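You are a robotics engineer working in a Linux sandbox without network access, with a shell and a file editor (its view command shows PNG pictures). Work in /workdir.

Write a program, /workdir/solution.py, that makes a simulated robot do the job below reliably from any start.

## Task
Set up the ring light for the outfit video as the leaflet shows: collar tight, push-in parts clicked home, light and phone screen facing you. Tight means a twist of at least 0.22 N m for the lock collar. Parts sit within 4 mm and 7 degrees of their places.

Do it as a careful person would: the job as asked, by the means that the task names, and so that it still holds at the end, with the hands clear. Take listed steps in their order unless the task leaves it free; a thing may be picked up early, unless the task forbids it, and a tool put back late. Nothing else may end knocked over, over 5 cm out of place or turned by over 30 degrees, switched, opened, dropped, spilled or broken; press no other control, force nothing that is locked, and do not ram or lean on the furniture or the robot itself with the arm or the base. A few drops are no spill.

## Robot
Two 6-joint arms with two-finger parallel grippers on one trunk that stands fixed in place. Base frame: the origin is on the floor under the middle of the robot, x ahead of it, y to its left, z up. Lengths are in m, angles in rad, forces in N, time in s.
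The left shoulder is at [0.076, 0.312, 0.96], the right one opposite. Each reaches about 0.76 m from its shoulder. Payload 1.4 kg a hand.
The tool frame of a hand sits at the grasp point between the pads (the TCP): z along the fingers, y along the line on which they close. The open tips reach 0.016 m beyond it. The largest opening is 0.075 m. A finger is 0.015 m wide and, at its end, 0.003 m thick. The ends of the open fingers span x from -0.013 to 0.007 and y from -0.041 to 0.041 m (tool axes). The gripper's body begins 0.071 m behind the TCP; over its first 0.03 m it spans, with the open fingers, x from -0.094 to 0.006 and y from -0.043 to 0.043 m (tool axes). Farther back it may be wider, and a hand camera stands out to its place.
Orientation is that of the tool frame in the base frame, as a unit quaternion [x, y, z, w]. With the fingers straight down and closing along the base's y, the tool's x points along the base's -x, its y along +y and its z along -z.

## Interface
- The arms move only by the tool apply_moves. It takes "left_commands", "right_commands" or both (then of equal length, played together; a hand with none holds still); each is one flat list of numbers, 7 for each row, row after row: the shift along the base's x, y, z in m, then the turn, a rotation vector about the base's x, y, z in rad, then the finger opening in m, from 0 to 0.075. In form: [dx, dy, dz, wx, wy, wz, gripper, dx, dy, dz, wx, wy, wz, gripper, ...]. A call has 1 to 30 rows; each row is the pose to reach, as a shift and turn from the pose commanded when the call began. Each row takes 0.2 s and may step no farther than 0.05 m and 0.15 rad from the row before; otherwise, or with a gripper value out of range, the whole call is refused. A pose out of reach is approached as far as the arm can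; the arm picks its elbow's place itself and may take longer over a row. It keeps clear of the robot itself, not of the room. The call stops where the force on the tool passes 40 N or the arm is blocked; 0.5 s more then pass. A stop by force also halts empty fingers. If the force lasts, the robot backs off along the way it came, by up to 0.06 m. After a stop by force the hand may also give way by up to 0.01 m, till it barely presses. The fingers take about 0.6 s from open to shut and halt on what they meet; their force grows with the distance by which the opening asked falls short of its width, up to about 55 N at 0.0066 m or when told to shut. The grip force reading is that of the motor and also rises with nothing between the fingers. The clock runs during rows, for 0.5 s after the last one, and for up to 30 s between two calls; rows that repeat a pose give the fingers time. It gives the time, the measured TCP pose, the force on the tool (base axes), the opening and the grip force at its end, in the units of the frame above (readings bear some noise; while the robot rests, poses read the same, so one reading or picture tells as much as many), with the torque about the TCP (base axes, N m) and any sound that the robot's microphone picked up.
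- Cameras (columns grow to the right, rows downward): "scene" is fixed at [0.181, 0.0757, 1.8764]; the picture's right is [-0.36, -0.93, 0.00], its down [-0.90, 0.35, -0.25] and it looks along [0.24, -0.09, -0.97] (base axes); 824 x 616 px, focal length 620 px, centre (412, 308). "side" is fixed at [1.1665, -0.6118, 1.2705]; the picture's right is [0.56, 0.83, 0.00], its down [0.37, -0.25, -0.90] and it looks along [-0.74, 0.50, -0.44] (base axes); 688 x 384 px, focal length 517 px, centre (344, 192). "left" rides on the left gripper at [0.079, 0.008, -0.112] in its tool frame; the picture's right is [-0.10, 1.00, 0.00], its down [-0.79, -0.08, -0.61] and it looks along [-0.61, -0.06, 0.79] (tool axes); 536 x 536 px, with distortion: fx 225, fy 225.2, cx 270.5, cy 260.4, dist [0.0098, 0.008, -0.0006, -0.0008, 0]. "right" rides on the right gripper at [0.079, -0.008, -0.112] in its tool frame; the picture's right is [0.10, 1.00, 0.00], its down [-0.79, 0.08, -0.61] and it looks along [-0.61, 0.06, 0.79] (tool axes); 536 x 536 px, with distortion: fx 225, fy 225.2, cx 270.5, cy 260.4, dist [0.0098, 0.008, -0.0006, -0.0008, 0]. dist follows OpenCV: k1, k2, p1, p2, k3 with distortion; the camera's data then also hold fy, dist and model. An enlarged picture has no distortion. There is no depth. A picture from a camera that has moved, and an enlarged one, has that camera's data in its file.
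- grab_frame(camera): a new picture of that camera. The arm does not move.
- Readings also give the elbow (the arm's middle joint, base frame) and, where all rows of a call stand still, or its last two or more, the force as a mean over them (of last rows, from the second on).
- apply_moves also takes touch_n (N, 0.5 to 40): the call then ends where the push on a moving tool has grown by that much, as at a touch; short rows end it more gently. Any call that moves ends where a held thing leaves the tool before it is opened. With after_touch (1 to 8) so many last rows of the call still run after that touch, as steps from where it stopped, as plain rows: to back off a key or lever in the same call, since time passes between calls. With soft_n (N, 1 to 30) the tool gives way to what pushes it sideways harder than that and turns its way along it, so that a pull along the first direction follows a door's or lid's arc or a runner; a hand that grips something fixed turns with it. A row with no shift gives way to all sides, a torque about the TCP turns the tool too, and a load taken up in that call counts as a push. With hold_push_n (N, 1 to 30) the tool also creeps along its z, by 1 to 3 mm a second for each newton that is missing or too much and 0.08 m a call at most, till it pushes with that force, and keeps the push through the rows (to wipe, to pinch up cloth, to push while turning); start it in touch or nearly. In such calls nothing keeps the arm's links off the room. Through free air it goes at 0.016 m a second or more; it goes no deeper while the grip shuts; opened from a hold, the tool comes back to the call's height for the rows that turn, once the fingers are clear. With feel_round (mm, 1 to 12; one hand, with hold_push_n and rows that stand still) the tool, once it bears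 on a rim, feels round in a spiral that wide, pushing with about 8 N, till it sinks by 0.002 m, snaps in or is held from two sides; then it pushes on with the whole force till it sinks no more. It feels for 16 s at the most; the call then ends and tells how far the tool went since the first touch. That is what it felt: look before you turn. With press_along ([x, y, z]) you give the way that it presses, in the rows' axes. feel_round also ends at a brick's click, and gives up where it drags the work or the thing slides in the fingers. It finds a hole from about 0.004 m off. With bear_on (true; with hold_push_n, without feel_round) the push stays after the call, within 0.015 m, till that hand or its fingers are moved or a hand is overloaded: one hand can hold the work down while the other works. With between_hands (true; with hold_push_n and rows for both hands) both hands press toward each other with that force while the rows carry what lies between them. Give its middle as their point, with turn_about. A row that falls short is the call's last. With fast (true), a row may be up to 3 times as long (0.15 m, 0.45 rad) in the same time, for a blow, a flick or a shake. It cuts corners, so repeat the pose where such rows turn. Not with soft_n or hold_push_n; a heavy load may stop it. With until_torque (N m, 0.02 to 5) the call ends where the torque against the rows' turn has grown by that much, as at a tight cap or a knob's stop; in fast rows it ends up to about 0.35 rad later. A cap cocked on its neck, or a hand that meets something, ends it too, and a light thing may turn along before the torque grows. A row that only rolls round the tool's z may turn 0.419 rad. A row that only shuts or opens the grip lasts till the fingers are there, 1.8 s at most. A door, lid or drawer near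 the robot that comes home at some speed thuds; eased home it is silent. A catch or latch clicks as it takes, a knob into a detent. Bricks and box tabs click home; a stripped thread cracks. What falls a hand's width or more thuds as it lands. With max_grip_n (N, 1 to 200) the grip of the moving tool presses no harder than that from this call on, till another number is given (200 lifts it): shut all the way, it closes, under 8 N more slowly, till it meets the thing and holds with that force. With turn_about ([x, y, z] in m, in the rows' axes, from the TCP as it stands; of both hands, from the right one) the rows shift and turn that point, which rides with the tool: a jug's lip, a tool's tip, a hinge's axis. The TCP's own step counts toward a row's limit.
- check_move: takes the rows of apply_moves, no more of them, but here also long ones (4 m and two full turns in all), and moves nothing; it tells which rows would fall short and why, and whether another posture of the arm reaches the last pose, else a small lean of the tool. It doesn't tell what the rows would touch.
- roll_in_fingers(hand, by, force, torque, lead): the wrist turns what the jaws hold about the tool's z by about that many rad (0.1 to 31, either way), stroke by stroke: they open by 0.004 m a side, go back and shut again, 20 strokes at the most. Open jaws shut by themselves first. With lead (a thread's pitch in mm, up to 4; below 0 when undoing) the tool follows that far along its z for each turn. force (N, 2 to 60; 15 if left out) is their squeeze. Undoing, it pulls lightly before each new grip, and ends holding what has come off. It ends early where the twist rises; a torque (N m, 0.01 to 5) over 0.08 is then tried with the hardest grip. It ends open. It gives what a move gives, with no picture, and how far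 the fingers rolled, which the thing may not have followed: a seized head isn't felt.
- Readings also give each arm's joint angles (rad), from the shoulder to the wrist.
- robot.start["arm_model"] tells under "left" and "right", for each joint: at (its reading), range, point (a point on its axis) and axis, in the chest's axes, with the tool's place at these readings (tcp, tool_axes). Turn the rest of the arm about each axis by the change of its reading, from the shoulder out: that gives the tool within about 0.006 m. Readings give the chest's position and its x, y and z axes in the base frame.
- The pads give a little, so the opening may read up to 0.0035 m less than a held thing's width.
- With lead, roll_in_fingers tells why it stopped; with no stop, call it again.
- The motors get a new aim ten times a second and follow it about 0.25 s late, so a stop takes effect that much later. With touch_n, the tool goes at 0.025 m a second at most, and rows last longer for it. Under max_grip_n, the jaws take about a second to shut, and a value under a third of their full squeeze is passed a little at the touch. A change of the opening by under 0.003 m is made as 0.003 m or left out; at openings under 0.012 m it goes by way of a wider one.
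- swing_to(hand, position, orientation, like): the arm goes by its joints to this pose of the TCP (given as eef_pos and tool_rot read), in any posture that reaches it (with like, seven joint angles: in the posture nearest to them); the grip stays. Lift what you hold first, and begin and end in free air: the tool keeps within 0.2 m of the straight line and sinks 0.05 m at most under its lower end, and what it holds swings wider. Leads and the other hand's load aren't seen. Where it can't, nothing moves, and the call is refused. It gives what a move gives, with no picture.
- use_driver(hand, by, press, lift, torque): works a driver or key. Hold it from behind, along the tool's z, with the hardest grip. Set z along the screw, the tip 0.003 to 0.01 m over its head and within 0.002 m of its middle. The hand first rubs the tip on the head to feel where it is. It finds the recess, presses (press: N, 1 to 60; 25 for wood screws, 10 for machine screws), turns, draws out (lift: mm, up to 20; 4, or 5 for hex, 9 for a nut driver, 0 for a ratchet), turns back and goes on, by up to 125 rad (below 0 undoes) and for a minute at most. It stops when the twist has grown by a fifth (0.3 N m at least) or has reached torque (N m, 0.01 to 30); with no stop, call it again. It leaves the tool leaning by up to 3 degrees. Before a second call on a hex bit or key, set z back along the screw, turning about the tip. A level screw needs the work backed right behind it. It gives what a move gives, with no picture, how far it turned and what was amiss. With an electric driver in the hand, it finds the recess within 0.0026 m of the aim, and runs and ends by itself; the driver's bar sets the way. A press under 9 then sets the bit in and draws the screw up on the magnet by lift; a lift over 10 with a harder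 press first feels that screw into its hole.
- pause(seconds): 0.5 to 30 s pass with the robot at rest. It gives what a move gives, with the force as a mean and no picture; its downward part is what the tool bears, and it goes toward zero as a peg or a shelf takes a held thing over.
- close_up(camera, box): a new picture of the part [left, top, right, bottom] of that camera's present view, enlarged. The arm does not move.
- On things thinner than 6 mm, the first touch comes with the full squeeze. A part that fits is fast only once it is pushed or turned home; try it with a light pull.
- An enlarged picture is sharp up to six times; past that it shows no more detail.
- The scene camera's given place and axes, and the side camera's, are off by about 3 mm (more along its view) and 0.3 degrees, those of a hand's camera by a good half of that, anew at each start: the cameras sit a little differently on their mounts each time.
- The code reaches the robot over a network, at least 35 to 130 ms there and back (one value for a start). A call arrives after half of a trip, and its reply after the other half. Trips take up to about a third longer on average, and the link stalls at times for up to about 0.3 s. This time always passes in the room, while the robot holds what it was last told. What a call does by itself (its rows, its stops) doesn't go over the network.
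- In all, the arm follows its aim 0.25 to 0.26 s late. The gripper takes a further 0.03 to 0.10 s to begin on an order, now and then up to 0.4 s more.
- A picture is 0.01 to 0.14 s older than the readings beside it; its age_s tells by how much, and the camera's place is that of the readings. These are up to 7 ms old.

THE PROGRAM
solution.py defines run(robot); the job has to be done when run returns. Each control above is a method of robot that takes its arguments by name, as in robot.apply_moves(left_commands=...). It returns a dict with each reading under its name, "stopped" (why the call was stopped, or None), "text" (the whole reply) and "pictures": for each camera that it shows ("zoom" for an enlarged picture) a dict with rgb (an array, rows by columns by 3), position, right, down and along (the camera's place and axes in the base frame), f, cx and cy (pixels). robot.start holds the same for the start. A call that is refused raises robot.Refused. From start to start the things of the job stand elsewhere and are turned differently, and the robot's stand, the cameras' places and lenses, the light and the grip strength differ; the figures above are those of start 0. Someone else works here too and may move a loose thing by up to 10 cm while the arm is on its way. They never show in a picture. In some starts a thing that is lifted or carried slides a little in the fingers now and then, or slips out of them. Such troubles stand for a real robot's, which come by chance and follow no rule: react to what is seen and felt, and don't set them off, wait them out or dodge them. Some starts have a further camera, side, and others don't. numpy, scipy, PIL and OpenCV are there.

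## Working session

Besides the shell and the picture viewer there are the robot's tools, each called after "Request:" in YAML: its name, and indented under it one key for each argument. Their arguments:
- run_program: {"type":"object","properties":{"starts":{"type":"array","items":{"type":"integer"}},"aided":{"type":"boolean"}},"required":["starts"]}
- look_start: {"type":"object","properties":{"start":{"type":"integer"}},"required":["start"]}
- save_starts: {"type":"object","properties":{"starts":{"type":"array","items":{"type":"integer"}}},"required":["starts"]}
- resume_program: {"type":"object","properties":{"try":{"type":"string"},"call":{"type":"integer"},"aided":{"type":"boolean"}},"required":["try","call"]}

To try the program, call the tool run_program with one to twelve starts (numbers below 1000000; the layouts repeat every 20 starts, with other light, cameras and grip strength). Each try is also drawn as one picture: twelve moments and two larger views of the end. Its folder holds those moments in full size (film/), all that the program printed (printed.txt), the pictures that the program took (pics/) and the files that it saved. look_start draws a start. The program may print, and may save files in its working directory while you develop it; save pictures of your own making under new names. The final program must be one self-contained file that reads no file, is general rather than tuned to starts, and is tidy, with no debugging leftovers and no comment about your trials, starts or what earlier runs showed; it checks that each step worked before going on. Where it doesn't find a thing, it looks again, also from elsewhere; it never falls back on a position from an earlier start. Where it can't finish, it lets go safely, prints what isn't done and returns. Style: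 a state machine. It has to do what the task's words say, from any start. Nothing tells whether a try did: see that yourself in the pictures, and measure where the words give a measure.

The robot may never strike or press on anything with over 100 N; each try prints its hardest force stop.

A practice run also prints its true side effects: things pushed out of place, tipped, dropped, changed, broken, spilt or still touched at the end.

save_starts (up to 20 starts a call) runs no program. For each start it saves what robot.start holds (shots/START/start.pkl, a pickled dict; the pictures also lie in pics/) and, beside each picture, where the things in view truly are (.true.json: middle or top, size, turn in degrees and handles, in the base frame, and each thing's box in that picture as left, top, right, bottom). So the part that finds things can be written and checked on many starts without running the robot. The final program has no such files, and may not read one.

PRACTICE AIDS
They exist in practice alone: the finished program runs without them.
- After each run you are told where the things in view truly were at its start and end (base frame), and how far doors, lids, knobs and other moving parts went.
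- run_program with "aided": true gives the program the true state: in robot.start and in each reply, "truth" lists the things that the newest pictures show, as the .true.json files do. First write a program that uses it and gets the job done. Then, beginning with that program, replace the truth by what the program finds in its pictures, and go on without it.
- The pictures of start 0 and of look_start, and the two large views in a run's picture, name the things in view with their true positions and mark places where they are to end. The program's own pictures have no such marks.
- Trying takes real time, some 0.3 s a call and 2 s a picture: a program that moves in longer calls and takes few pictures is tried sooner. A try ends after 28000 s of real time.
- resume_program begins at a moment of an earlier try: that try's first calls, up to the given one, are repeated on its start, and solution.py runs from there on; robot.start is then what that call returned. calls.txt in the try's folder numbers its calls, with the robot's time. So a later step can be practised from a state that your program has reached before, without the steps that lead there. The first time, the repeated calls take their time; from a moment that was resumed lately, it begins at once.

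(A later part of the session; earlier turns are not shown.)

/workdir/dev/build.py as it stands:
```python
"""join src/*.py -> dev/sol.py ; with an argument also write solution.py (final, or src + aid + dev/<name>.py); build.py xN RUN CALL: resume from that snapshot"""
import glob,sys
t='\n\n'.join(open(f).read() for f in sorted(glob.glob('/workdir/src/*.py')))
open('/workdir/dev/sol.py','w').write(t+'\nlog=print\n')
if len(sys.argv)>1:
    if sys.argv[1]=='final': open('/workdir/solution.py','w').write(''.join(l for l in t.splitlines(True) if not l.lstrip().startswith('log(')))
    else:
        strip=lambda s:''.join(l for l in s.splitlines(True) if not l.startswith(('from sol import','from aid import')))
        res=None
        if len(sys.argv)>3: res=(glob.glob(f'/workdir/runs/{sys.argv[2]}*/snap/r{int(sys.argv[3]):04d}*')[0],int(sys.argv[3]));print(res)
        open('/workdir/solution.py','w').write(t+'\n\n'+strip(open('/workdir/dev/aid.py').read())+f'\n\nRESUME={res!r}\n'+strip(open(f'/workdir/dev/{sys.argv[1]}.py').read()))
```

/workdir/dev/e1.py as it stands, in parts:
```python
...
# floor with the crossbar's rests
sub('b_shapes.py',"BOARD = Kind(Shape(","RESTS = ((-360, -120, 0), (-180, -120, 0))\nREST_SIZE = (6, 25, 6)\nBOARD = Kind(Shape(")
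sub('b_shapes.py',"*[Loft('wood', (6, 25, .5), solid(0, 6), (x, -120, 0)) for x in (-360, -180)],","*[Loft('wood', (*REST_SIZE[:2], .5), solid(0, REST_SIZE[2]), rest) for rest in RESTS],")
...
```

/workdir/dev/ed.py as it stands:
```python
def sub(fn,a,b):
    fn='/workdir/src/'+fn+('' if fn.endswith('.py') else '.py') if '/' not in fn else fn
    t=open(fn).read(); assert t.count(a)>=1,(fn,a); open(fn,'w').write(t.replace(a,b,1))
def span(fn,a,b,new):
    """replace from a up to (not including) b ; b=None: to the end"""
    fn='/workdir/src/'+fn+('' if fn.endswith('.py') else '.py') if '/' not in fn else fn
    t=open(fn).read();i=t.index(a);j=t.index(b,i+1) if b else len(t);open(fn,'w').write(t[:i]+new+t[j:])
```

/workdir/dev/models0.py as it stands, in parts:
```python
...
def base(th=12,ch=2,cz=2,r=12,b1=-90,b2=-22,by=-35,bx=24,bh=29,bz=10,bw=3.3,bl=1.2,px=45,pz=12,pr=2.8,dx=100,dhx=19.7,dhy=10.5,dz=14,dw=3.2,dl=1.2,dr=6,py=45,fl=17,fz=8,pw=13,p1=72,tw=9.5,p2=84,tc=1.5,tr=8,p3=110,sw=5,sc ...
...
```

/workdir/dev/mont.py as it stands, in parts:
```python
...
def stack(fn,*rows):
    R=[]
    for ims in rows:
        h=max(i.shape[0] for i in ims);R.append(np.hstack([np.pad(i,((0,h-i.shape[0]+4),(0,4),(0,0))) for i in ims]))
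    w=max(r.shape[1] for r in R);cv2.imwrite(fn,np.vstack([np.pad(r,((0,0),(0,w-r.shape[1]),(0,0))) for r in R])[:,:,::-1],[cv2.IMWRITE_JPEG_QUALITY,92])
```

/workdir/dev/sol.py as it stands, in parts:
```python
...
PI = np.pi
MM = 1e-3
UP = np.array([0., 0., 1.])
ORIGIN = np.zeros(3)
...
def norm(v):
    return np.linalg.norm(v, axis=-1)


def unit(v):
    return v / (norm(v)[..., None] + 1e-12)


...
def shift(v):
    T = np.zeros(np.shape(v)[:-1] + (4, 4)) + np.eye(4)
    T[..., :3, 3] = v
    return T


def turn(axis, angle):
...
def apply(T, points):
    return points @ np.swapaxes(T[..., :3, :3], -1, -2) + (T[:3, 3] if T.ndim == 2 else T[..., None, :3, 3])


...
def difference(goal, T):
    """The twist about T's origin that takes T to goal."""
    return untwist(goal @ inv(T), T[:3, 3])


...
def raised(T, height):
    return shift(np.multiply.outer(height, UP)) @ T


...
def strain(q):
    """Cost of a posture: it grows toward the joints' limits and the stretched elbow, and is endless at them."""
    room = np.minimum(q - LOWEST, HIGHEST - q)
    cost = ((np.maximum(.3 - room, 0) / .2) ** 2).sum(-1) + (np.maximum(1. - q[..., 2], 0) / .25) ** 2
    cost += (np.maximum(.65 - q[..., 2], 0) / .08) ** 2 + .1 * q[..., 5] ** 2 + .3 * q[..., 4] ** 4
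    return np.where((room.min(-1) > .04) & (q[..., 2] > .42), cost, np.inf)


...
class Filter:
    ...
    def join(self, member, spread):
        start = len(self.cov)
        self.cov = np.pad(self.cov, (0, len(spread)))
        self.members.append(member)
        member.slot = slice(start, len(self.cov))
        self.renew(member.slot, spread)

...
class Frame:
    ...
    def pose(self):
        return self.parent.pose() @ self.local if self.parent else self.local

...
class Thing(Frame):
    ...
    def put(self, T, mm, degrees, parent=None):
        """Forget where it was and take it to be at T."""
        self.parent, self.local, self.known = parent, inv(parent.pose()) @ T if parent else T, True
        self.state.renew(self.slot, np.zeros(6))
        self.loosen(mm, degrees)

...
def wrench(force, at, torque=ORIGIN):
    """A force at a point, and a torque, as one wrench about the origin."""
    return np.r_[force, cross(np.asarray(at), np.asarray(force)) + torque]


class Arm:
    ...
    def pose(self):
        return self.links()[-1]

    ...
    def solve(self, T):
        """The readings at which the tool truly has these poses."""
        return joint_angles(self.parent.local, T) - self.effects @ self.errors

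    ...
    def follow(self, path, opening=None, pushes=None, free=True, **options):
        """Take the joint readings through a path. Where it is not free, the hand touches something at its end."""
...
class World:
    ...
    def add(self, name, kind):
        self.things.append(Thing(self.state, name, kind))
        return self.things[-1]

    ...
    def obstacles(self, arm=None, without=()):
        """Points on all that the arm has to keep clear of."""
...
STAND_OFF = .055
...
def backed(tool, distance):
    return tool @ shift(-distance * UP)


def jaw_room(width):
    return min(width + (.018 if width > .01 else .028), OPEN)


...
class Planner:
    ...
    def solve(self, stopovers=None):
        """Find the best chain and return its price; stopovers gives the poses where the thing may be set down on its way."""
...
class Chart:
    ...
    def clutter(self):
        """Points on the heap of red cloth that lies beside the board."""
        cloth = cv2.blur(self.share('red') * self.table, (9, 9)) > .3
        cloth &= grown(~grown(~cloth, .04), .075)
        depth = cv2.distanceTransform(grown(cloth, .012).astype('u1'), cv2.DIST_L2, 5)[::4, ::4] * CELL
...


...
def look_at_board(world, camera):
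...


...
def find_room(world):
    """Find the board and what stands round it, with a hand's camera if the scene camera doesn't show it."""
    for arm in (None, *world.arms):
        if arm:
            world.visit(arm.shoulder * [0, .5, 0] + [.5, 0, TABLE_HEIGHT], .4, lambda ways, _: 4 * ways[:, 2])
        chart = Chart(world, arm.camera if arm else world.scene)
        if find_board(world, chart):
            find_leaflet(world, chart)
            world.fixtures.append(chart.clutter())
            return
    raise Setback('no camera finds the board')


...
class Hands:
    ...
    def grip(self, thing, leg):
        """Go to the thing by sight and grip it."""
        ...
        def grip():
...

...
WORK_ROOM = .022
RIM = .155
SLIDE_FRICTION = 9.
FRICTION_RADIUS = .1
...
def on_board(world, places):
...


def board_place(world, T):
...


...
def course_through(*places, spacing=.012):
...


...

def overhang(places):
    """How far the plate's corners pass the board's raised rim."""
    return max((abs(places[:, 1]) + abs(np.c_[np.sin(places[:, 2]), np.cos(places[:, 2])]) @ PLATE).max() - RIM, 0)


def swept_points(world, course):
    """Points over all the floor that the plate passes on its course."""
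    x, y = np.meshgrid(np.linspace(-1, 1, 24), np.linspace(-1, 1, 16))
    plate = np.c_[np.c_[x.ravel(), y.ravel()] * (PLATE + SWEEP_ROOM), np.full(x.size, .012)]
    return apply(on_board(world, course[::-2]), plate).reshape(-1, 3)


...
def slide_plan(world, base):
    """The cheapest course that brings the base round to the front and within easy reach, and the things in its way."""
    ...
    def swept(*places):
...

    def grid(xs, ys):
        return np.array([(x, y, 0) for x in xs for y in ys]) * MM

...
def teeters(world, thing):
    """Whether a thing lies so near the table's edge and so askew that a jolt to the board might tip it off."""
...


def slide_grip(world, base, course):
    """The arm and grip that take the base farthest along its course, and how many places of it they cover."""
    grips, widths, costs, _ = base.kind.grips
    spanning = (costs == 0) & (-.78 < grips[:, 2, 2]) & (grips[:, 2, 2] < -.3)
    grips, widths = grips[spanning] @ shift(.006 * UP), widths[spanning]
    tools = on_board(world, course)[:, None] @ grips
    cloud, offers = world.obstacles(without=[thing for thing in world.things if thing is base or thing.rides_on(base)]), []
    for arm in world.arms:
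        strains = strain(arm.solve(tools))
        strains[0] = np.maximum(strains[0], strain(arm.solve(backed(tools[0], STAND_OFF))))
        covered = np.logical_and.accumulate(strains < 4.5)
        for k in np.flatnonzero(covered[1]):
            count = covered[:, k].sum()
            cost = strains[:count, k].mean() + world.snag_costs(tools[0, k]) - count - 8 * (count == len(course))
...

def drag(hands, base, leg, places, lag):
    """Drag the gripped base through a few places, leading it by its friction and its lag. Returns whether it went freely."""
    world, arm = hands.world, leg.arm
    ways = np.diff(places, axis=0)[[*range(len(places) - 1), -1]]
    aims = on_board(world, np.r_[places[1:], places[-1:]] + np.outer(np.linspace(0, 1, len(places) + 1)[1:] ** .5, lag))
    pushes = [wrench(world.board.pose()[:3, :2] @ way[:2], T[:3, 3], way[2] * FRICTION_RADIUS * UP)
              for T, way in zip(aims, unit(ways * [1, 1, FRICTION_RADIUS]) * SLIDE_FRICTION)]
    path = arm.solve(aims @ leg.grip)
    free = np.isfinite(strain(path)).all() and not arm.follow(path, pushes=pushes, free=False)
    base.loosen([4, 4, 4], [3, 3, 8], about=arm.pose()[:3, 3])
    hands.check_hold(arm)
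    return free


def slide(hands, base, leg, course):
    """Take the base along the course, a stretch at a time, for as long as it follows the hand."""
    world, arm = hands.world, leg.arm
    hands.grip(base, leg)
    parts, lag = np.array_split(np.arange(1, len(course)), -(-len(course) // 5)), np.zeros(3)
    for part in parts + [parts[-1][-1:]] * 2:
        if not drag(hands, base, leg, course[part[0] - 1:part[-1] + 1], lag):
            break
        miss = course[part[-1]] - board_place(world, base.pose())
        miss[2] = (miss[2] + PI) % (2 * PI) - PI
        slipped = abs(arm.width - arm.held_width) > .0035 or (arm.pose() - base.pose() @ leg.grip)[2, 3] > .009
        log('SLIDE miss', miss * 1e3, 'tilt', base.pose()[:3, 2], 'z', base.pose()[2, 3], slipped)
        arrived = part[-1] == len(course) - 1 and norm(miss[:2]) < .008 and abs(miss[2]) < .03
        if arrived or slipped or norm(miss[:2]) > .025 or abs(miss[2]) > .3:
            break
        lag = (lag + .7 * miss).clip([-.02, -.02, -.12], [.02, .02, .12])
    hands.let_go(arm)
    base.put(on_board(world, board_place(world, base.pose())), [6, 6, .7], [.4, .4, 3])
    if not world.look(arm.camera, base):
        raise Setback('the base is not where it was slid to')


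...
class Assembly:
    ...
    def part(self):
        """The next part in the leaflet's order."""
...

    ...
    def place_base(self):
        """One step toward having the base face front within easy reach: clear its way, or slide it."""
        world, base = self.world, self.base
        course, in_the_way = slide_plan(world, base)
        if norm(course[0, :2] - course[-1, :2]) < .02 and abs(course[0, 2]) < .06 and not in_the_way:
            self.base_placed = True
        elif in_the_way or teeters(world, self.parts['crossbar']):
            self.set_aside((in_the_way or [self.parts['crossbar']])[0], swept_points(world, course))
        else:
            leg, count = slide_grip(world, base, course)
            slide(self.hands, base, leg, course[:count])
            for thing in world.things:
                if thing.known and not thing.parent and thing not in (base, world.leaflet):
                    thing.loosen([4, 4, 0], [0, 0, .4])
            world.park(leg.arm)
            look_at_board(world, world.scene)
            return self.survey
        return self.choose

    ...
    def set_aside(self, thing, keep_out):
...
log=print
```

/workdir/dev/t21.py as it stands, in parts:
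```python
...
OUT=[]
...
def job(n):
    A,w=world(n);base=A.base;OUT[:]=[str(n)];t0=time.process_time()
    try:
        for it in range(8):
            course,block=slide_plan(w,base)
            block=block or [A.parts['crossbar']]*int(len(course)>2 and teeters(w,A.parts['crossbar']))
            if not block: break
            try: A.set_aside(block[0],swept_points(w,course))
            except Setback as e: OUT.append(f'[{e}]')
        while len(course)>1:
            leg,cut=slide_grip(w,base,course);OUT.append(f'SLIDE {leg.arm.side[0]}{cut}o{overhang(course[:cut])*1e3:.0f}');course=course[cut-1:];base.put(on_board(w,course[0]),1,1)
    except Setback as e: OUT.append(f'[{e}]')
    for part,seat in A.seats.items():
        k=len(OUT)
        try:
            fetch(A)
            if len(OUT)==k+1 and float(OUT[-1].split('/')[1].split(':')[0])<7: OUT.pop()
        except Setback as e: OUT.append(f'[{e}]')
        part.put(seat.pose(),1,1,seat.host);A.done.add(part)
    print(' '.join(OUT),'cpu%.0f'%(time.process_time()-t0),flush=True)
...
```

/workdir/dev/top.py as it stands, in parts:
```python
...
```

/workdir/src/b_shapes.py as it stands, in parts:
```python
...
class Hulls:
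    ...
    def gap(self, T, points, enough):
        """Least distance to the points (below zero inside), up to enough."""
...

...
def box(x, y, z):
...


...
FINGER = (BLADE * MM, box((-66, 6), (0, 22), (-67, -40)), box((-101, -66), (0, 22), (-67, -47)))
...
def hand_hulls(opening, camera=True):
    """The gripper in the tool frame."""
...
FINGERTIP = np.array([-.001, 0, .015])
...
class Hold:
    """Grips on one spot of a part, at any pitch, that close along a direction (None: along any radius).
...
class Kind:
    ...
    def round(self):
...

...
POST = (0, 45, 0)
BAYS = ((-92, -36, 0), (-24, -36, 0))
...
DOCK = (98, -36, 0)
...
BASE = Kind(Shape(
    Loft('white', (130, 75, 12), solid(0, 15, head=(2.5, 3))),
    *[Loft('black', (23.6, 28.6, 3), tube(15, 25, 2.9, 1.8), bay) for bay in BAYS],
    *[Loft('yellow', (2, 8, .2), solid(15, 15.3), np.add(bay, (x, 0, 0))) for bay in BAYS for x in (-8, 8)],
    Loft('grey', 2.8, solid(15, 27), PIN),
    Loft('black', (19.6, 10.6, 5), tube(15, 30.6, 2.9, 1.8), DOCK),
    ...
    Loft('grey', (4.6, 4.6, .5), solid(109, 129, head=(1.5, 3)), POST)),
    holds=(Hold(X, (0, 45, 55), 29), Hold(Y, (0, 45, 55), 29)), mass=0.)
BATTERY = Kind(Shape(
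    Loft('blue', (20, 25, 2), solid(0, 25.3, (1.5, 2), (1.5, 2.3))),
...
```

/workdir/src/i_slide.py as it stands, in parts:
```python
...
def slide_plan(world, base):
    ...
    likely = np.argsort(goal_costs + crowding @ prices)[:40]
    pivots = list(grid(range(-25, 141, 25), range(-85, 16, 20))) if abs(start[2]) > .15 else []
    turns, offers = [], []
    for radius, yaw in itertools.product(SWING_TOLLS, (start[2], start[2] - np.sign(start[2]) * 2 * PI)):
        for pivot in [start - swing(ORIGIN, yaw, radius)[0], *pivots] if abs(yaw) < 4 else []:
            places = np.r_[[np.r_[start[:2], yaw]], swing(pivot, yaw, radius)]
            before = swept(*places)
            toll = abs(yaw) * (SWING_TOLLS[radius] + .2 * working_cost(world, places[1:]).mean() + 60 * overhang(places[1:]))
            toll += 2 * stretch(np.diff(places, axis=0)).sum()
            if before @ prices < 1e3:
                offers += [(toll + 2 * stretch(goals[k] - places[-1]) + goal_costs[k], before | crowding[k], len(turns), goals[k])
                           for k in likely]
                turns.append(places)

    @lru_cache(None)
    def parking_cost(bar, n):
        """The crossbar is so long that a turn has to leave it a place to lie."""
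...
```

View /workdir/v/a.jpg

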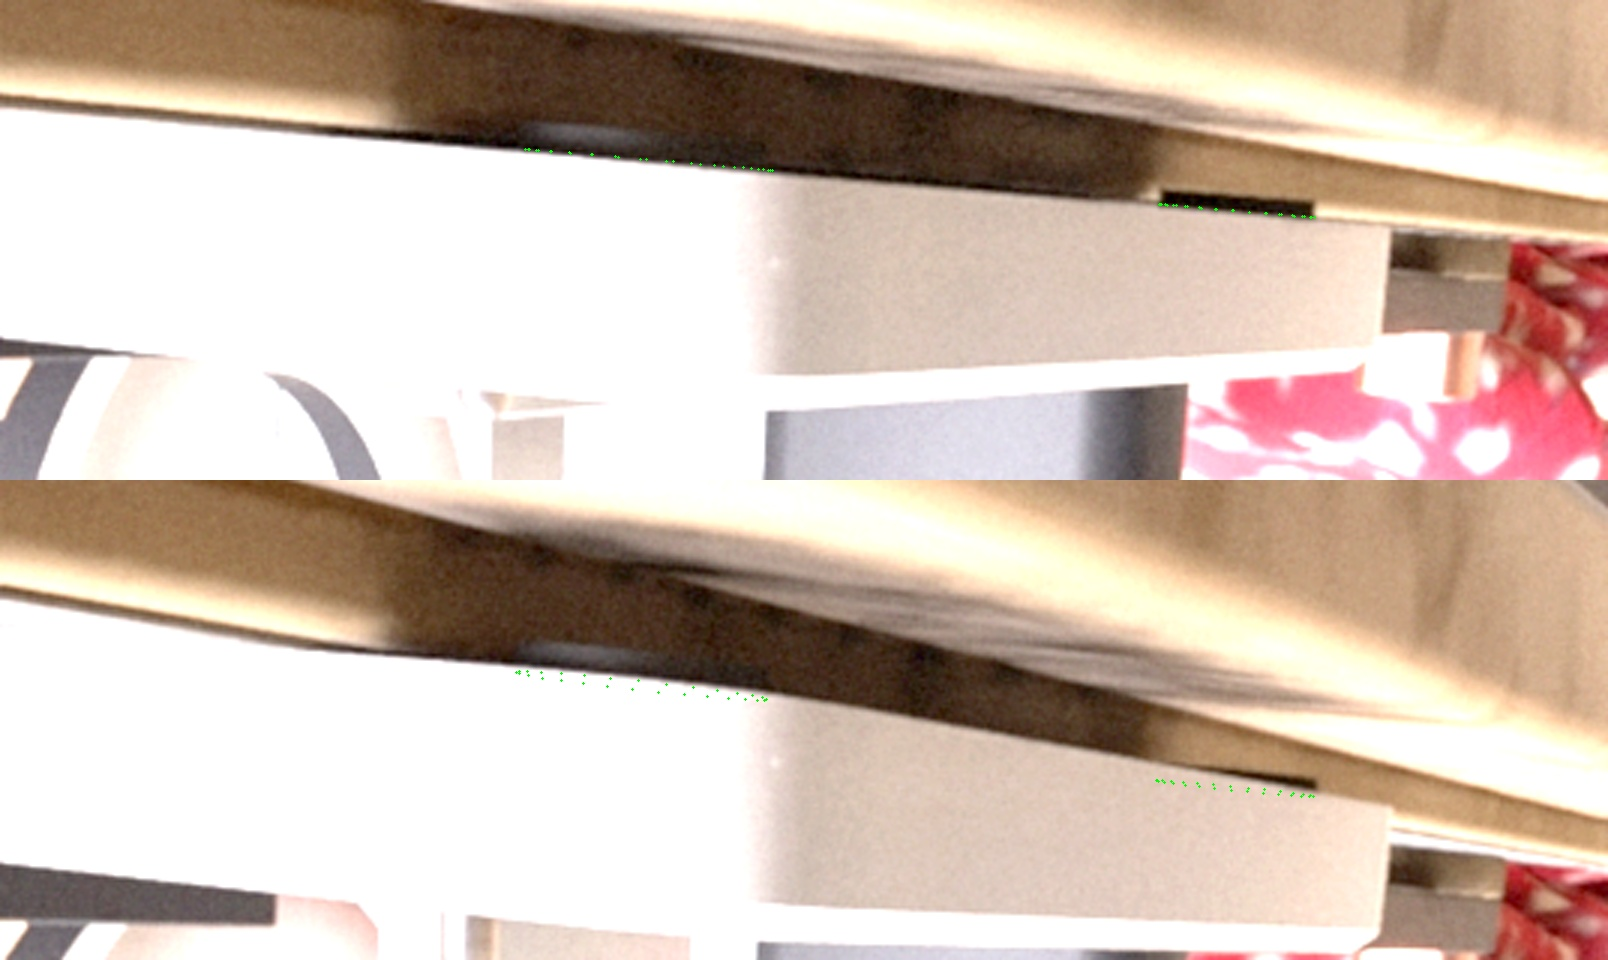

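```bash
cd /workdir/dev; : > over.py; grep -n "^def box" -A4 ../src/b_shapes.py; grep -n "^FINGER\b" -A8 ../src/b_shapes.py; cat > /tmp/e.py <<'E'
from ed import *
sub('b_shapes',"""    holds=(Hold(X, (0, 45, 55), 29), Hold(Y, (0, 45, 55), 29)), mass=0.)""",
"""    holds=(Hold(X, (0, 45, 55), 29), Hold(Y, (0, 45, 55), 29), Hold(X, (*DOCK[:2], 27), 39.2, 1), Hold(Y, (*DOCK[:2], 27), 21.2, 1),
           *[Hold(Y, (*bay[:2], 27), 57.2, 1) for bay in BAYS], Hold(X, (*BAYS[0][:2], 27), 47.2, 1)), mass=0.)""")
E
./py /tmp/e.py; python build.py; cat > /tmp/e.py <<'E'
from top import *
g,w,c,_=BASE.grips
tips=apply(g,FINGERTIP[None])[:,0]
for k in np.flatnonzero(c>=1):
    if g[k,2,2]<-.3:
        low=apply(g[k],hand_hulls(w[k],False).corners)[:,2].min()
        print((g[k,:3,3]*1e3).round(),'w',w[k],'c',c[k],'dip %.0f'%np.degrees(np.arcsin(-g[k,2,2])),'tip %.1f low %.1f'%(tips[k,2]*1e3,low*1e3),'camup %.1f'%g[k,2,0]) if g[k,1,1]+g[k,0,1]>0 else 0
E
./py /tmp/e.py | awk 'NR%2==0' | head -80
```

```text
175:def box(x, y, z):
176-    return np.array(list(itertools.product(x, y, z))) * MM
177-
178-
179-def rod(axis, ends, centre, radius):
190:FINGER = (BLADE * MM, box((-66, 6), (0, 22), (-67, -40)), box((-101, -66), (0, 22), (-67, -47)))
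191-PALM = (box((-96, 7), (-46, 46), (-91, -67)), rod(2, (-195, -91), (-44, 0), 30), box((-95, -70), (-14, 14), (-115, -91)))
192-CAMERA_STALK = box((-15, 72), (-12, 12), (-125, -113))
193-CAMERA_CASE = np.array([(x, y, z) for x, z in ((68, -120), (86, -102), (104, -120), (86, -138)) for y in (-21, 21)]) * MM
194-LIMBS = {1: Hulls(box((-36, 36), (-38, 38), (30, 295))),
195-         2: Hulls(box((-92, -28), (-36, 36), (40, 275))),
196-         3: Hulls(rod(0, (-100, 0), (0, 74), 35), box((-85, 35), (-36, 36), (-30, 45)))}
197-STAND = Hulls(box((130, 178), (-440, 440), (-176, -96)))
198-_hands = {}
[ 98. -34.  37.] w 0.039200000000000006 c 1.6 dip 85 tip 22.5 low 20.4 camup -0.1
[ 98. -36.  38.] w 0.039200000000000006 c 1.6 dip 85 tip 22.5 low 20.4 camup 0.1
[ 98. -38.  37.] w 0.039200000000000006 c 1.6 dip 75 tip 22.7 low 19.4 camup 0.3
[ 96. -36.  37.] w 0.0212 c 1.6 dip 85 tip 22.5 low 20.4 camup -0.1
[ 98. -36.  38.] w 0.0212 c 1.6 dip 85 tip 22.5 low 20.4 camup 0.1
[100. -36.  37.] w 0.0212 c 1.6 dip 75 tip 22.7 low 19.4 camup 0.3
[-96. -36.  37.] w 0.0572 c 1.6 dip 75 tip 22.7 low 19.4 camup -0.3
[-94. -36.  37.] w 0.0572 c 1.6 dip 85 tip 22.5 low 20.4 camup -0.1
[-92. -36.  38.] w 0.0572 c 1.6 dip 85 tip 22.5 low 20.4 camup 0.1
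[-90. -36.  37.] w 0.0572 c 1.6 dip 75 tip 22.7 low 19.4 camup 0.3
[-88. -36.  37.] w 0.0572 c 1.6 dip 65 tip 22.9 low 18.6 camup 0.4
[-26. -36.  37.] w 0.0572 c 1.6 dip 85 tip 22.5 low 20.4 camup -0.1
[-24. -36.  38.] w 0.0572 c 1.6 dip 85 tip 22.5 low 20.4 camup 0.1
[-22. -36.  37.] w 0.0572 c 1.6 dip 75 tip 22.7 low 19.4 camup 0.3
[-92. -33.  37.] w 0.047200000000000006 c 1.6 dip 80 tip 22.6 low 19.9 camup -0.2
[-92. -35.  38.] w 0.047200000000000006 c 1.6 dip 90 tip 22.5 low 21.0 camup -0.0
[-92. -37.  38.] w 0.047200000000000006 c 1.6 dip 80 tip 22.6 low 19.9 camup 0.2
```

```bash
cd /workdir/dev; cat > /tmp/e.py <<'E'
from ed import *
span('b_shapes',"""    holds=(Hold(X, (0, 45, 55), 29)""","BATTERY = ","""    holds=(Hold(X, (0, 45, 55), 29), Hold(Y, (0, 45, 55), 29)), mass=0.)
""")
sub('i_slide',"""RIM = .155
""","""FEET = box((-115, 115), (-60, 60), (0,))
FITTINGS = ((DOCK, (39.2, 21.2)), (BAYS[0], (47.2, 57.2)), (BAYS[1], (47.2, 57.2)))
FELT_EDGE = .163
SAFE_EDGE = .14
END_LIFT = .008
""")
span('i_slide',"def overhang(places)","def swept_points",'''def feet_across(places):
    """How far each foot stands from the board's middle line, at each place."""
    return abs(places[..., 1:2] + np.stack([np.sin(places[..., 2]), np.cos(places[..., 2])], -1) @ FEET[:, :2].T)


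def overhang(places):
    return max(feet_across(places).max() - SAFE_EDGE, 0)


def caught(place):
    """Whether a foot hangs over the board's edge, where it would drag the board along."""
    return feet_across(place).max() > FELT_EDGE


''')
sub('i_slide',"""    def grid(xs, ys):
""","""    if caught(start):
        inside = start - [0, np.sign(start[1]) * overhang(start), 0]
        return course_through(start, inside), list(itertools.compress(others, swept(start, inside)))

    def grid(xs, ys):
""")
span('i_slide',"def slide_grip(world","    tools = on_board(world, course)[:, None] @ grips",'''def base_grips(place):
    """Grips and their widths: on the post, or on the fitting by which caught feet are best lifted."""
    grips, widths, costs, _ = BASE.grips
    spanning = (costs == 0) & (-.78 < grips[:, 2, 2]) & (grips[:, 2, 2] < -.3)
    feet = FEET[feet_across(place) > FELT_EDGE] / MM
    spot, sizes = min(((POST, None), *FITTINGS), key=lambda fitting: norm(feet - fitting[0]).sum())
    if not sizes:
        return grips[spanning] @ shift(.006 * UP), widths[spanning]
    found = []
    for quarter, pitch in itertools.product(range(4), np.radians(np.arange(-60, 61, 10))):
        T, width = turn(2, quarter * PI / 2) @ turn(0, PI) @ turn(1, pitch), sizes[1 - quarter % 2] * MM
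        tips = apply(T, FINGER[0] * [1, 0, 1])
        tips = tips[tips[:, 2] < tips[:, 2].min() + .004]
        T = shift(np.add(spot, [0, 0, 18.5]) * MM - [*tips[:, :2].mean(0), tips[:, 2].min()]) @ T
        if hand_hulls(jaw_room(width)).gap(T, BASE.shape.cloud, .005) > .003:
            found.append((T, width))
    return tuple(map(np.array, zip(*found)))


def slide_grip(world, base, course):
    """The arm and grip that take the base farthest along its course, and how many places of it they cover."""
    grips, widths = base_grips(course[0])
''')
span('i_slide',"def drag(hands","    path = arm.solve(aims @ leg.grip)",'''def raise_end(arm):
    """Pull upward, harder and harder, until the gripped end of the base has risen. Returns that force."""
    start = arm.pose()
    q = arm.solve(raised(start, END_LIFT))
    for force in np.arange(3, 19, 1.5):
        if arm.follow([q] * 2, pushes=[wrench(force * UP, start[:3, 3])] * 2, free=False) or (arm.pose() - start)[2, 3] > END_LIFT:
            break
    return force


def drag(hands, base, leg, places, lag, lift):
    """Drag the gripped base through a few places, leading it by its friction and its lag. Returns whether it went freely."""
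    world, arm = hands.world, leg.arm
    ways = np.diff(places, axis=0)[[*range(len(places) - 1), -1]]
    aims = on_board(world, np.r_[places[1:], places[-1:]] + np.outer(np.linspace(0, 1, len(places) + 1)[1:] ** .5, lag))
    aims = raised(aims, END_LIFT * bool(lift))
    pushes = [wrench(world.board.pose()[:3, :2] @ way[:2], T[:3, 3], way[2] * FRICTION_RADIUS * UP) + wrench(lift * UP, (T @ leg.grip)[:3, 3])
              for T, way in zip(aims, unit(ways * [1, 1, FRICTION_RADIUS]) * SLIDE_FRICTION / (1 + bool(lift)))]
''')
sub('i_slide',"""    parts, lag = np.array_split""","""    lift = caught(course[0]) and raise_end(arm)
    parts, lag = np.array_split""")
sub('i_slide',"part[-1] + 1], lag):","part[-1] + 1], lag, lift):")
sub('i_slide',"""        miss = course[part[-1]] - board_place(world, base.pose())
""","""        place = board_place(world, base.pose())
        miss = course[part[-1]] - place
""")
sub('i_slide',"""        if arrived or slipped or norm""","""        if arrived or slipped or caught(place) != bool(lift) or norm""")
sub('k_job',"""            look_at_board(world, world.scene)
""","""            world.board.known = world.leaflet.known = look_at_board(world, world.scene)
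""")
sub('g_find',"""            world.fixtures.append(chart.clutter())
""","""            world.fixtures[1:] = [chart.clutter()]
""")
E
./py /tmp/e.py; python build.py; grep -n "^BLADE" -A3 ../src/b_shapes.py; cat > /tmp/e.py <<'E'
from t21 import *
for n in map(int,sys.argv[1:]):
    A,w=world(n);base=A.base;OUT[:]=[str(n)];t0=time.process_time()
    try:
        for it in range(14):
            course,block=slide_plan(w,base)
            if norm(course[0, :2] - course[-1, :2]) < .02 and abs(course[0, 2]) < .06 and not block: break
            block=block or [A.parts['crossbar']]*int(teeters(w,A.parts['crossbar']))
            if block: A.set_aside(block[0],swept_points(w,course));continue
            leg,cut=slide_grip(w,base,course);OUT.append(f'{"LIFT %s dip %.0f w%.0f"%((leg.grip[:3,3]*1e3).round(),np.degrees(np.arcsin(-leg.grip[2,2])),leg.width*1e3) if caught(course[0]) else "SLIDE"} {leg.arm.side[0]}{cut}/{len(course)} feet{feet_across(course[1:cut]).max()*1e3:.0f}');base.put(on_board(w,course[cut-1]),1,1)
    except Setback as e: OUT.append(f'[{e}]')
    print(' '.join(OUT),'cpu%.0f'%(time.process_time()-t0),flush=True)
E
cp /tmp/e.py t24.py; ./py t24.py 29 37 36 27 23 & ./py t24.py 21 22 31 32 33 34 39; wait
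```

```text
189:BLADE = np.array([(x, y, z) for z, back, thick in ((16.5, -8, 3.2), (-40, -62, 15)) for x in (6, back) for y in (0, thick)])
190-FINGER = (BLADE * MM, box((-66, 6), (0, 22), (-67, -40)), box((-101, -66), (0, 22), (-67, -47)))
191-PALM = (box((-96, 7), (-46, 46), (-91, -67)), rod(2, (-195, -91), (-44, 0), 30), box((-95, -70), (-14, 14), (-115, -91)))
192-CAMERA_STALK = box((-15, 72), (-12, 12), (-125, -113))
29 cros 1/4:l0>0 v [no grip can slide the base] cpu2
37 LIFT [102. -36.  36.] dip 80 w21 r4/4 feet164 batt 0/1:r0>0 v SLIDE l38/38 feet141 cpu1
21 cros 4/7:l20>0 v SLIDE r38/38 feet157 cpu4
36 LIFT [-83. -36.  34.] dip 40 w57 l4/4 feet161 batt 1/3:r15>15 v SLIDE l42/42 feet141 cpu1
22 cros 2/6:l11>0 v batt 1/2:r0>0 v SLIDE r43/70 feet171 SLIDE r29/29 feet145 cpu5
31 SLIDE r35/35 feet141 cpu0
27 cros 1/3:l13>0 v LIFT [-96. -36.  36.] dip 80 w57 r3/3 feet152 batt 0/1:r0>0 v knob 1/3:r0>0 v SLIDE l26/47 feet161 SLIDE r23/23 feet147 cpu6
23 cros 2/5:l7>0 v SLIDE l41/41 feet161 cpu2
32 seco 0/1:r0>0 v knob 1/2:r2>2 v SLIDE r34/34 feet144 cpu5
33 coll 2/3:r0>0 v SLIDE r45/45 feet161 cpu4
34 remo 0/2:l40>40 v SLIDE r36/36 feet204 cpu1
39 seco 1/2:r40>40 v wind 1/2:r11>10 v SLIDE r43/43 feet155 cpu2
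```

```bash
cd /workdir/dev; cat > /tmp/e.py <<'E'
from t21 import *
A,w=world(29);base=A.base
course,block=slide_plan(w,base);print(course*1e3,[b.name for b in block])
g,ws=base_grips(course[0]);cloud=w.obstacles(without=[base])
print(len(g))
for T,wd in zip(g,ws):
    tool=base.pose()@T
    print((T[:3,3]*1e3).round(),wd,'z',tool[:3,2],'x',tool[:3,0],[ (float(strain(a.solve(tool)).round(1)),float(strain(a.solve(backed(tool,STAND_OFF))).round(1))) for a in w.arms],'gap %.3f'%w.gap([(hand_hulls(wd+.018),tool)],cloud))
E
./py /tmp/e.py
```

```text
[[ -68.41   53.83 1579.66]
 [ -68.41   44.05 1579.66]
 [ -68.41   34.26 1579.66]
 [ -68.41   24.47 1579.66]] ['crossbar']
24
[ 98. -36.  36.] 0.0212 z [-0.34 -0.01 -0.94] x [ 0.94  0.02 -0.34] [(inf, inf), (inf, inf)] gap 0.000
[102. -36.  36.] 0.0212 z [-0.17 -0.   -0.98] x [ 0.98  0.02 -0.17] [(inf, inf), (inf, inf)] gap 0.015
[ 99. -36.  35.] 0.0212 z [ 0. -0. -1.] x [1.   0.02 0.  ] [(inf, inf), (inf, inf)] gap 0.016
[ 96. -36.  36.] 0.0212 z [ 0.17  0.   -0.98] x [0.98 0.02 0.17] [(inf, inf), (inf, inf)] gap 0.017
[100. -36.  37.] 0.0212 z [ 0.34  0.01 -0.94] x [0.94 0.02 0.34] [(inf, inf), (inf, inf)] gap 0.017
[ 97. -36.  37.] 0.0212 z [ 0.5   0.01 -0.87] x [0.87 0.02 0.5 ] [(inf, inf), (inf, inf)] gap 0.017
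[ 98. -32.  36.] 0.039200000000000006 z [ 0.   -0.17 -0.98] x [-0.02  0.98 -0.17] [(inf, inf), (inf, inf)] gap 0.016
[ 98. -35.  35.] 0.039200000000000006 z [ 0.  0. -1.] x [-0.02  1.    0.  ] [(inf, inf), (inf, inf)] gap 0.016
[ 98. -38.  36.] 0.039200000000000006 z [-0.    0.17 -0.98] x [-0.02  0.98  0.17] [(inf, inf), (inf, inf)] gap 0.016
[ 98. -34.  37.] 0.039200000000000006 z [-0.01  0.34 -0.94] x [-0.02  0.94  0.34] [(inf, inf), (inf, inf)] gap 0.016
[ 98. -37.  37.] 0.039200000000000006 z [-0.01  0.5  -0.87] x [-0.02  0.87  0.5 ] [(inf, inf), (inf, inf)] gap 0.016
[ 98. -40.  36.] 0.039200000000000006 z [-0.01  0.64 -0.77] x [-0.01  0.77  0.64] [(inf, inf), (inf, inf)] gap 0.006
[ 94. -36.  36.] 0.0212 z [ 0.17  0.   -0.98] x [-0.98 -0.02 -0.17] [(inf, inf), (inf, inf)] gap 0.017
[ 97. -36.  35.] 0.0212 z [-0.  0. -1.] x [-1.   -0.02  0.  ] [(inf, inf), (inf, inf)] gap 0.013
[100. -36.  36.] 0.0212 z [-0.17 -0.   -0.98] x [-0.98 -0.02  0.17] [(inf, inf), (inf, inf)] gap 0.001
[ 96. -36.  37.] 0.0212 z [-0.34 -0.01 -0.94] x [-0.94 -0.02  0.34] [(inf, inf), (inf, inf)] gap -0.007
[ 99. -36.  37.] 0.0212 z [-0.5  -0.01 -0.87] x [-0.87 -0.02  0.5 ] [(inf, inf), (inf, inf)] gap -0.011
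[102. -36.  36.] 0.0212 z [-0.64 -0.01 -0.77] x [-0.77 -0.01  0.64] [(inf, inf), (inf, inf)] gap -0.024
[ 98. -36.  36.] 0.039200000000000006 z [-0.01  0.34 -0.94] x [ 0.02 -0.94 -0.34] [(inf, inf), (inf, inf)] gap 0.016
[ 98. -40.  36.] 0.039200000000000006 z [-0.    0.17 -0.98] x [ 0.02 -0.98 -0.17] [(inf, inf), (inf, inf)] gap 0.016
[ 98. -37.  35.] 0.039200000000000006 z [-0. -0. -1.] x [ 0.02 -1.    0.  ] [(inf, inf), (inf, inf)] gap 0.016
[ 98. -34.  36.] 0.039200000000000006 z [ 0.   -0.17 -0.98] x [ 0.02 -0.98  0.17] [(inf, inf), (inf, inf)] gap 0.016
[ 98. -38.  37.] 0.039200000000000006 z [ 0.01 -0.34 -0.94] x [ 0.02 -0.94  0.34] [(inf, inf), (inf, inf)] gap 0.016
[ 98. -35.  37.] 0.039200000000000006 z [ 0.01 -0.5  -0.87] x [ 0.02 -0.87  0.5 ] [(inf, inf), (inf, inf)] gap 0.016
```

```bash
cd /workdir/dev; cp ../src/i_slide.py i_slide_fittings.txt; cat > /tmp/e.py <<'E'
from ed import *
span('i_slide',"def base_grips(place)","    tools = on_board(world, course)[:, None] @ grips",'''def slide_grip(world, base, course):
    """The arm and grip that take the base farthest along its course, and how many places of it they cover."""
    grips, widths, costs, _ = base.kind.grips
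    spanning = (costs == 0) & (-.78 < grips[:, 2, 2]) & (grips[:, 2, 2] < -.3)
    grips, widths = grips[spanning] @ shift(.006 * UP), widths[spanning]
''')
span('i_slide',"FITTINGS","FELT_EDGE","")
sub('i_slide',"END_LIFT = .008","END_LIFT = .006")
span('i_slide',"def raise_end(arm)","    path = arm.solve(aims @ leg.grip)",'''def raise_end(arm, base, place):
    """Pull upward, harder and harder, until the end with the caught feet has risen. Returns that wrench, in the base's frame."""
    start, toward = arm.pose(), FEET[feet_across(place) > FELT_EDGE].mean(0)
    q = arm.solve(raised(start, END_LIFT))
    for force in np.arange(3, 22, 1.5):
        stopped = arm.follow([q] * 2, pushes=[wrench(force * UP, apply(base.pose(), toward * .35))] * 2, free=False)
        log('RAISE', force, difference(arm.pose(), start) * 1e3, arm.torque)
        if stopped or (arm.pose() - start)[2, 3] > END_LIFT:
            break
    return force, toward * .35


def drag(hands, base, leg, places, lag, lift, lift_point):
    """Drag the gripped base through a few places, leading it by its friction and its lag. Returns whether it went freely."""
    world, arm = hands.world, leg.arm
    ways = np.diff(places, axis=0)[[*range(len(places) - 1), -1]]
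    aims = on_board(world, np.r_[places[1:], places[-1:]] + np.outer(np.linspace(0, 1, len(places) + 1)[1:] ** .5, lag))
    aims = raised(aims, END_LIFT * bool(lift))
    pushes = [wrench(world.board.pose()[:3, :2] @ way[:2], T[:3, 3], way[2] * FRICTION_RADIUS * UP) + wrench(lift * UP, apply(T, lift_point))
              for T, way in zip(aims, unit(ways * [1, 1, FRICTION_RADIUS]) * SLIDE_FRICTION / (1 + 2 * bool(lift)))]
''')
sub('i_slide',"lift = caught(course[0]) and raise_end(arm)","lift, lift_point = raise_end(arm, base, course[0]) if caught(course[0]) else (0., ORIGIN)")
sub('i_slide',"lag, lift):\n            break","lag, lift, lift_point):\n            break")
sub('i_slide',"""    return max(feet_across(places).max() - SAFE_EDGE, 0)
""","""    return max(feet_across(places).max() - SAFE_EDGE, 0)
""")
sub('i_slide',"""            toll += 2 * stretch""","""            toll += 600 * max(overhang(course_through(*places)) - max(overhang(start), .012), 0)
            toll += 2 * stretch""")
E
./py /tmp/e.py; python build.py x9; echo "1 2" > stop.txt; ./py t24.py 29 37 36 27 23 & ./py t24.py 21 22 31 32 33 34 39; wait
```

```text
29 cros 1/4:l0>0 v LIFT [ 2. 45. 51.] dip 50 w29 l4/4 feet160 batt 0/1:r0>0 v coll 2/5:r20>20 v SLIDE r42/42 feet141 cpu6
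21 knob 1/2:r2>2 v cros 4/7:l20>0 v SLIDE r34/34 feet146 cpu7
37 LIFT [-2. 45. 51.] dip 50 w29 r4/4 feet164 batt 0/1:r0>0 v SLIDE l38/38 feet141 cpu1
36 LIFT [-2. 45. 51.] dip 50 w29 r4/4 feet161 batt 1/3:r15>15 v SLIDE l42/42 feet141 cpu1
22 cros 2/6:l11>0 v batt 1/2:r0>0 v SLIDE r43/66 feet151 SLIDE r28/28 feet138 cpu5
31 SLIDE r35/35 feet141 cpu0
27 cros 1/3:l13>0 v LIFT [ 4. 45. 52.] dip 30 w29 r3/3 feet152 batt 0/1:r0>0 v knob 1/3:r0>0 v SLIDE l31/44 feet147 SLIDE r14/14 feet138 cpu7
32 seco 0/1:r0>0 v knob 1/2:r2>2 v SLIDE r34/34 feet144 cpu4
23 cros 2/5:l7>0 v SLIDE l41/41 feet161 cpu2
33 coll 2/3:r0>0 v SLIDE r45/45 feet161 cpu4
34 cros 1/5:l5>5 v SLIDE r43/43 feet141 cpu2
39 seco 1/2:r40>40 v wind 1/2:r11>10 v SLIDE r43/43 feet155 cpu2
```

Request:
run_program:
  starts: [57,29]
  aided: true

```text
start 57: the program ran to its end; ended at 326 s after 270 calls; force stops 0; side effects: rl mic on the floor; picture: runs/042_start57/film.png
truly, at the start (base frame, m): light stand base middle [0.492, -0.043, 0.792], turned -178.0 degrees; shutter remote middle [0.672, -0.389, 0.755], turned -83.0 degrees; crossbar middle [0.433, 0.22, 0.75], turned -90.0 degrees; phone middle [0.535, 0.295, 0.8], turned -90.0 degrees; battery pack middle [0.577, -0.507, 0.738], turned -87.0 degrees; battery pack middle [0.448, -0.202, 0.742], turned 176.0 degrees; dimmer knob middle [0.366, -0.324, 0.729], turned 151.0 degrees; lock collar middle [0.726, -0.266, 0.735], turned -148.0 degrees; ring light middle [0.655, 0.25, 0.82], turned -90.0 degrees; phone cradle middle [0.536, 0.165, 0.768], turned -90.0 degrees; microphone middle [0.715, -0.33, 0.74], turned -16.0 degrees; microphone windshield middle [0.454, -0.42, 0.747], turned -50.0 degrees; floral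 shorts middle [0.509, 0.519, 0.754], its own corners (two of the hem, then the upper outer ends) [[0.499, 0.473, 0.721], [0.628, 0.482, 0.721], [0.627, 0.586, 0.725], [0.479, 0.612, 0.722]], the middle of its top edge [0.585, 0.539, 0.721], 18% lying open
truly, at the end (base frame, m): light stand base middle [0.485, -0.095, 0.793], turned -91.0 degrees; shutter remote middle [0.672, -0.391, 0.755], turned -83.0 degrees; crossbar middle [0.433, 0.218, 0.75], turned -90.0 degrees; phone middle [0.535, 0.293, 0.8], turned -90.0 degrees; battery pack middle [0.577, -0.509, 0.738], turned -90.0 degrees; battery pack middle [0.45, -0.003, 0.759], turned -90.0 degrees; dimmer knob middle [0.366, -0.324, 0.729], turned 151.0 degrees; lock collar middle [0.728, -0.268, 0.735], turned -148.0 degrees; ring light middle [0.655, 0.248, 0.82], turned -90.0 degrees; phone cradle middle [0.536, 0.163, 0.768], turned -90.0 degrees; microphone middle [1.074, -0.367, 0.011], turned -90.0 degrees; microphone windshield middle [0.455, -0.423, 0.747], turned -50.0 degrees; beige felt board middle [0.556, -0.053, 0.731], turned -90.0 degrees; leaflet middle [0.844, 0.023, 0.853], turned -93.0 degrees

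start 29: the program ran to its end; ended at 374 s after 303 calls; force stops 0; side effects: none; picture: runs/042_start29/film.png
truly, at the start (base frame, m): light stand base middle [0.55, 0.063, 0.792], turned 1.0 degrees; shutter remote middle [0.342, -0.332, 0.755], turned -171.0 degrees; crossbar middle [0.365, 0.265, 0.75], turned -90.0 degrees; phone middle [0.467, 0.34, 0.8], turned -90.0 degrees; battery pack middle [0.465, -0.191, 0.742], turned 19.0 degrees; battery pack middle [0.354, -0.396, 0.742], turned 166.0 degrees; dimmer knob middle [0.478, -0.332, 0.738], turned 91.0 degrees; lock collar middle [0.579, -0.144, 0.737], turned 128.0 degrees; ring light middle [0.587, 0.296, 0.82], turned -90.0 degrees; phone cradle middle [0.468, 0.21, 0.768], turned -90.0 degrees; microphone middle [0.561, -0.382, 0.74], turned 177.0 degrees; microphone windshield middle [0.615, -0.492, 0.738], turned 157.0 degrees; beige felt board middle [0.489, -0.005, 0.731], turned -90.0 degrees; floral shorts middle [0.459, 0.569, 0.754], its own corners (two of the hem, then the upper outer ends) [[0.449, 0.523, 0.721], [0.578, 0.532, 0.721], [0.577, 0.636, 0.725], [0.429, 0.662, 0.722]], the middle of its top edge [0.535, 0.589, 0.721], 18% lying open
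truly, at the end (base frame, m): light stand base middle [0.414, -0.093, 0.793], turned -89.0 degrees; shutter remote middle [0.328, -0.342, 0.755], turned -169.0 degrees; crossbar middle [0.316, 0.252, 0.747], turned 77.0 degrees; phone middle [0.425, 0.332, 0.8], turned -88.0 degrees; battery pack middle [0.376, -0.002, 0.759], turned 91.0 degrees; battery pack middle [0.342, -0.405, 0.742], turned 168.0 degrees; dimmer knob middle [0.462, -0.338, 0.738], turned 93.0 degrees; lock collar middle [0.472, -0.27, 0.737], turned 130.0 degrees; ring light middle [0.555, 0.291, 0.82], turned -88.0 degrees; phone cradle middle [0.438, 0.203, 0.768], turned -88.0 degrees; microphone middle [0.552, -0.387, 0.74], turned -1.0 degrees; microphone windshield middle [0.615, -0.492, 0.738], turned 157.0 degrees; beige felt board middle [0.463, -0.012, 0.731], turned -88.0 degrees; leaflet middle [0.807, 0.042, 0.853], turned -89.0 degrees; floral shorts middle [0.459, 0.569, 0.754], its own corners (two of the hem, then the upper outer ends) [[0.449, 0.523, 0.721], [0.578, 0.532, 0.721], [0.577, 0.636, 0.725], [0.429, 0.662, 0.722]], the middle of its top edge [0.535, 0.589, 0.721], 18% lying open
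```

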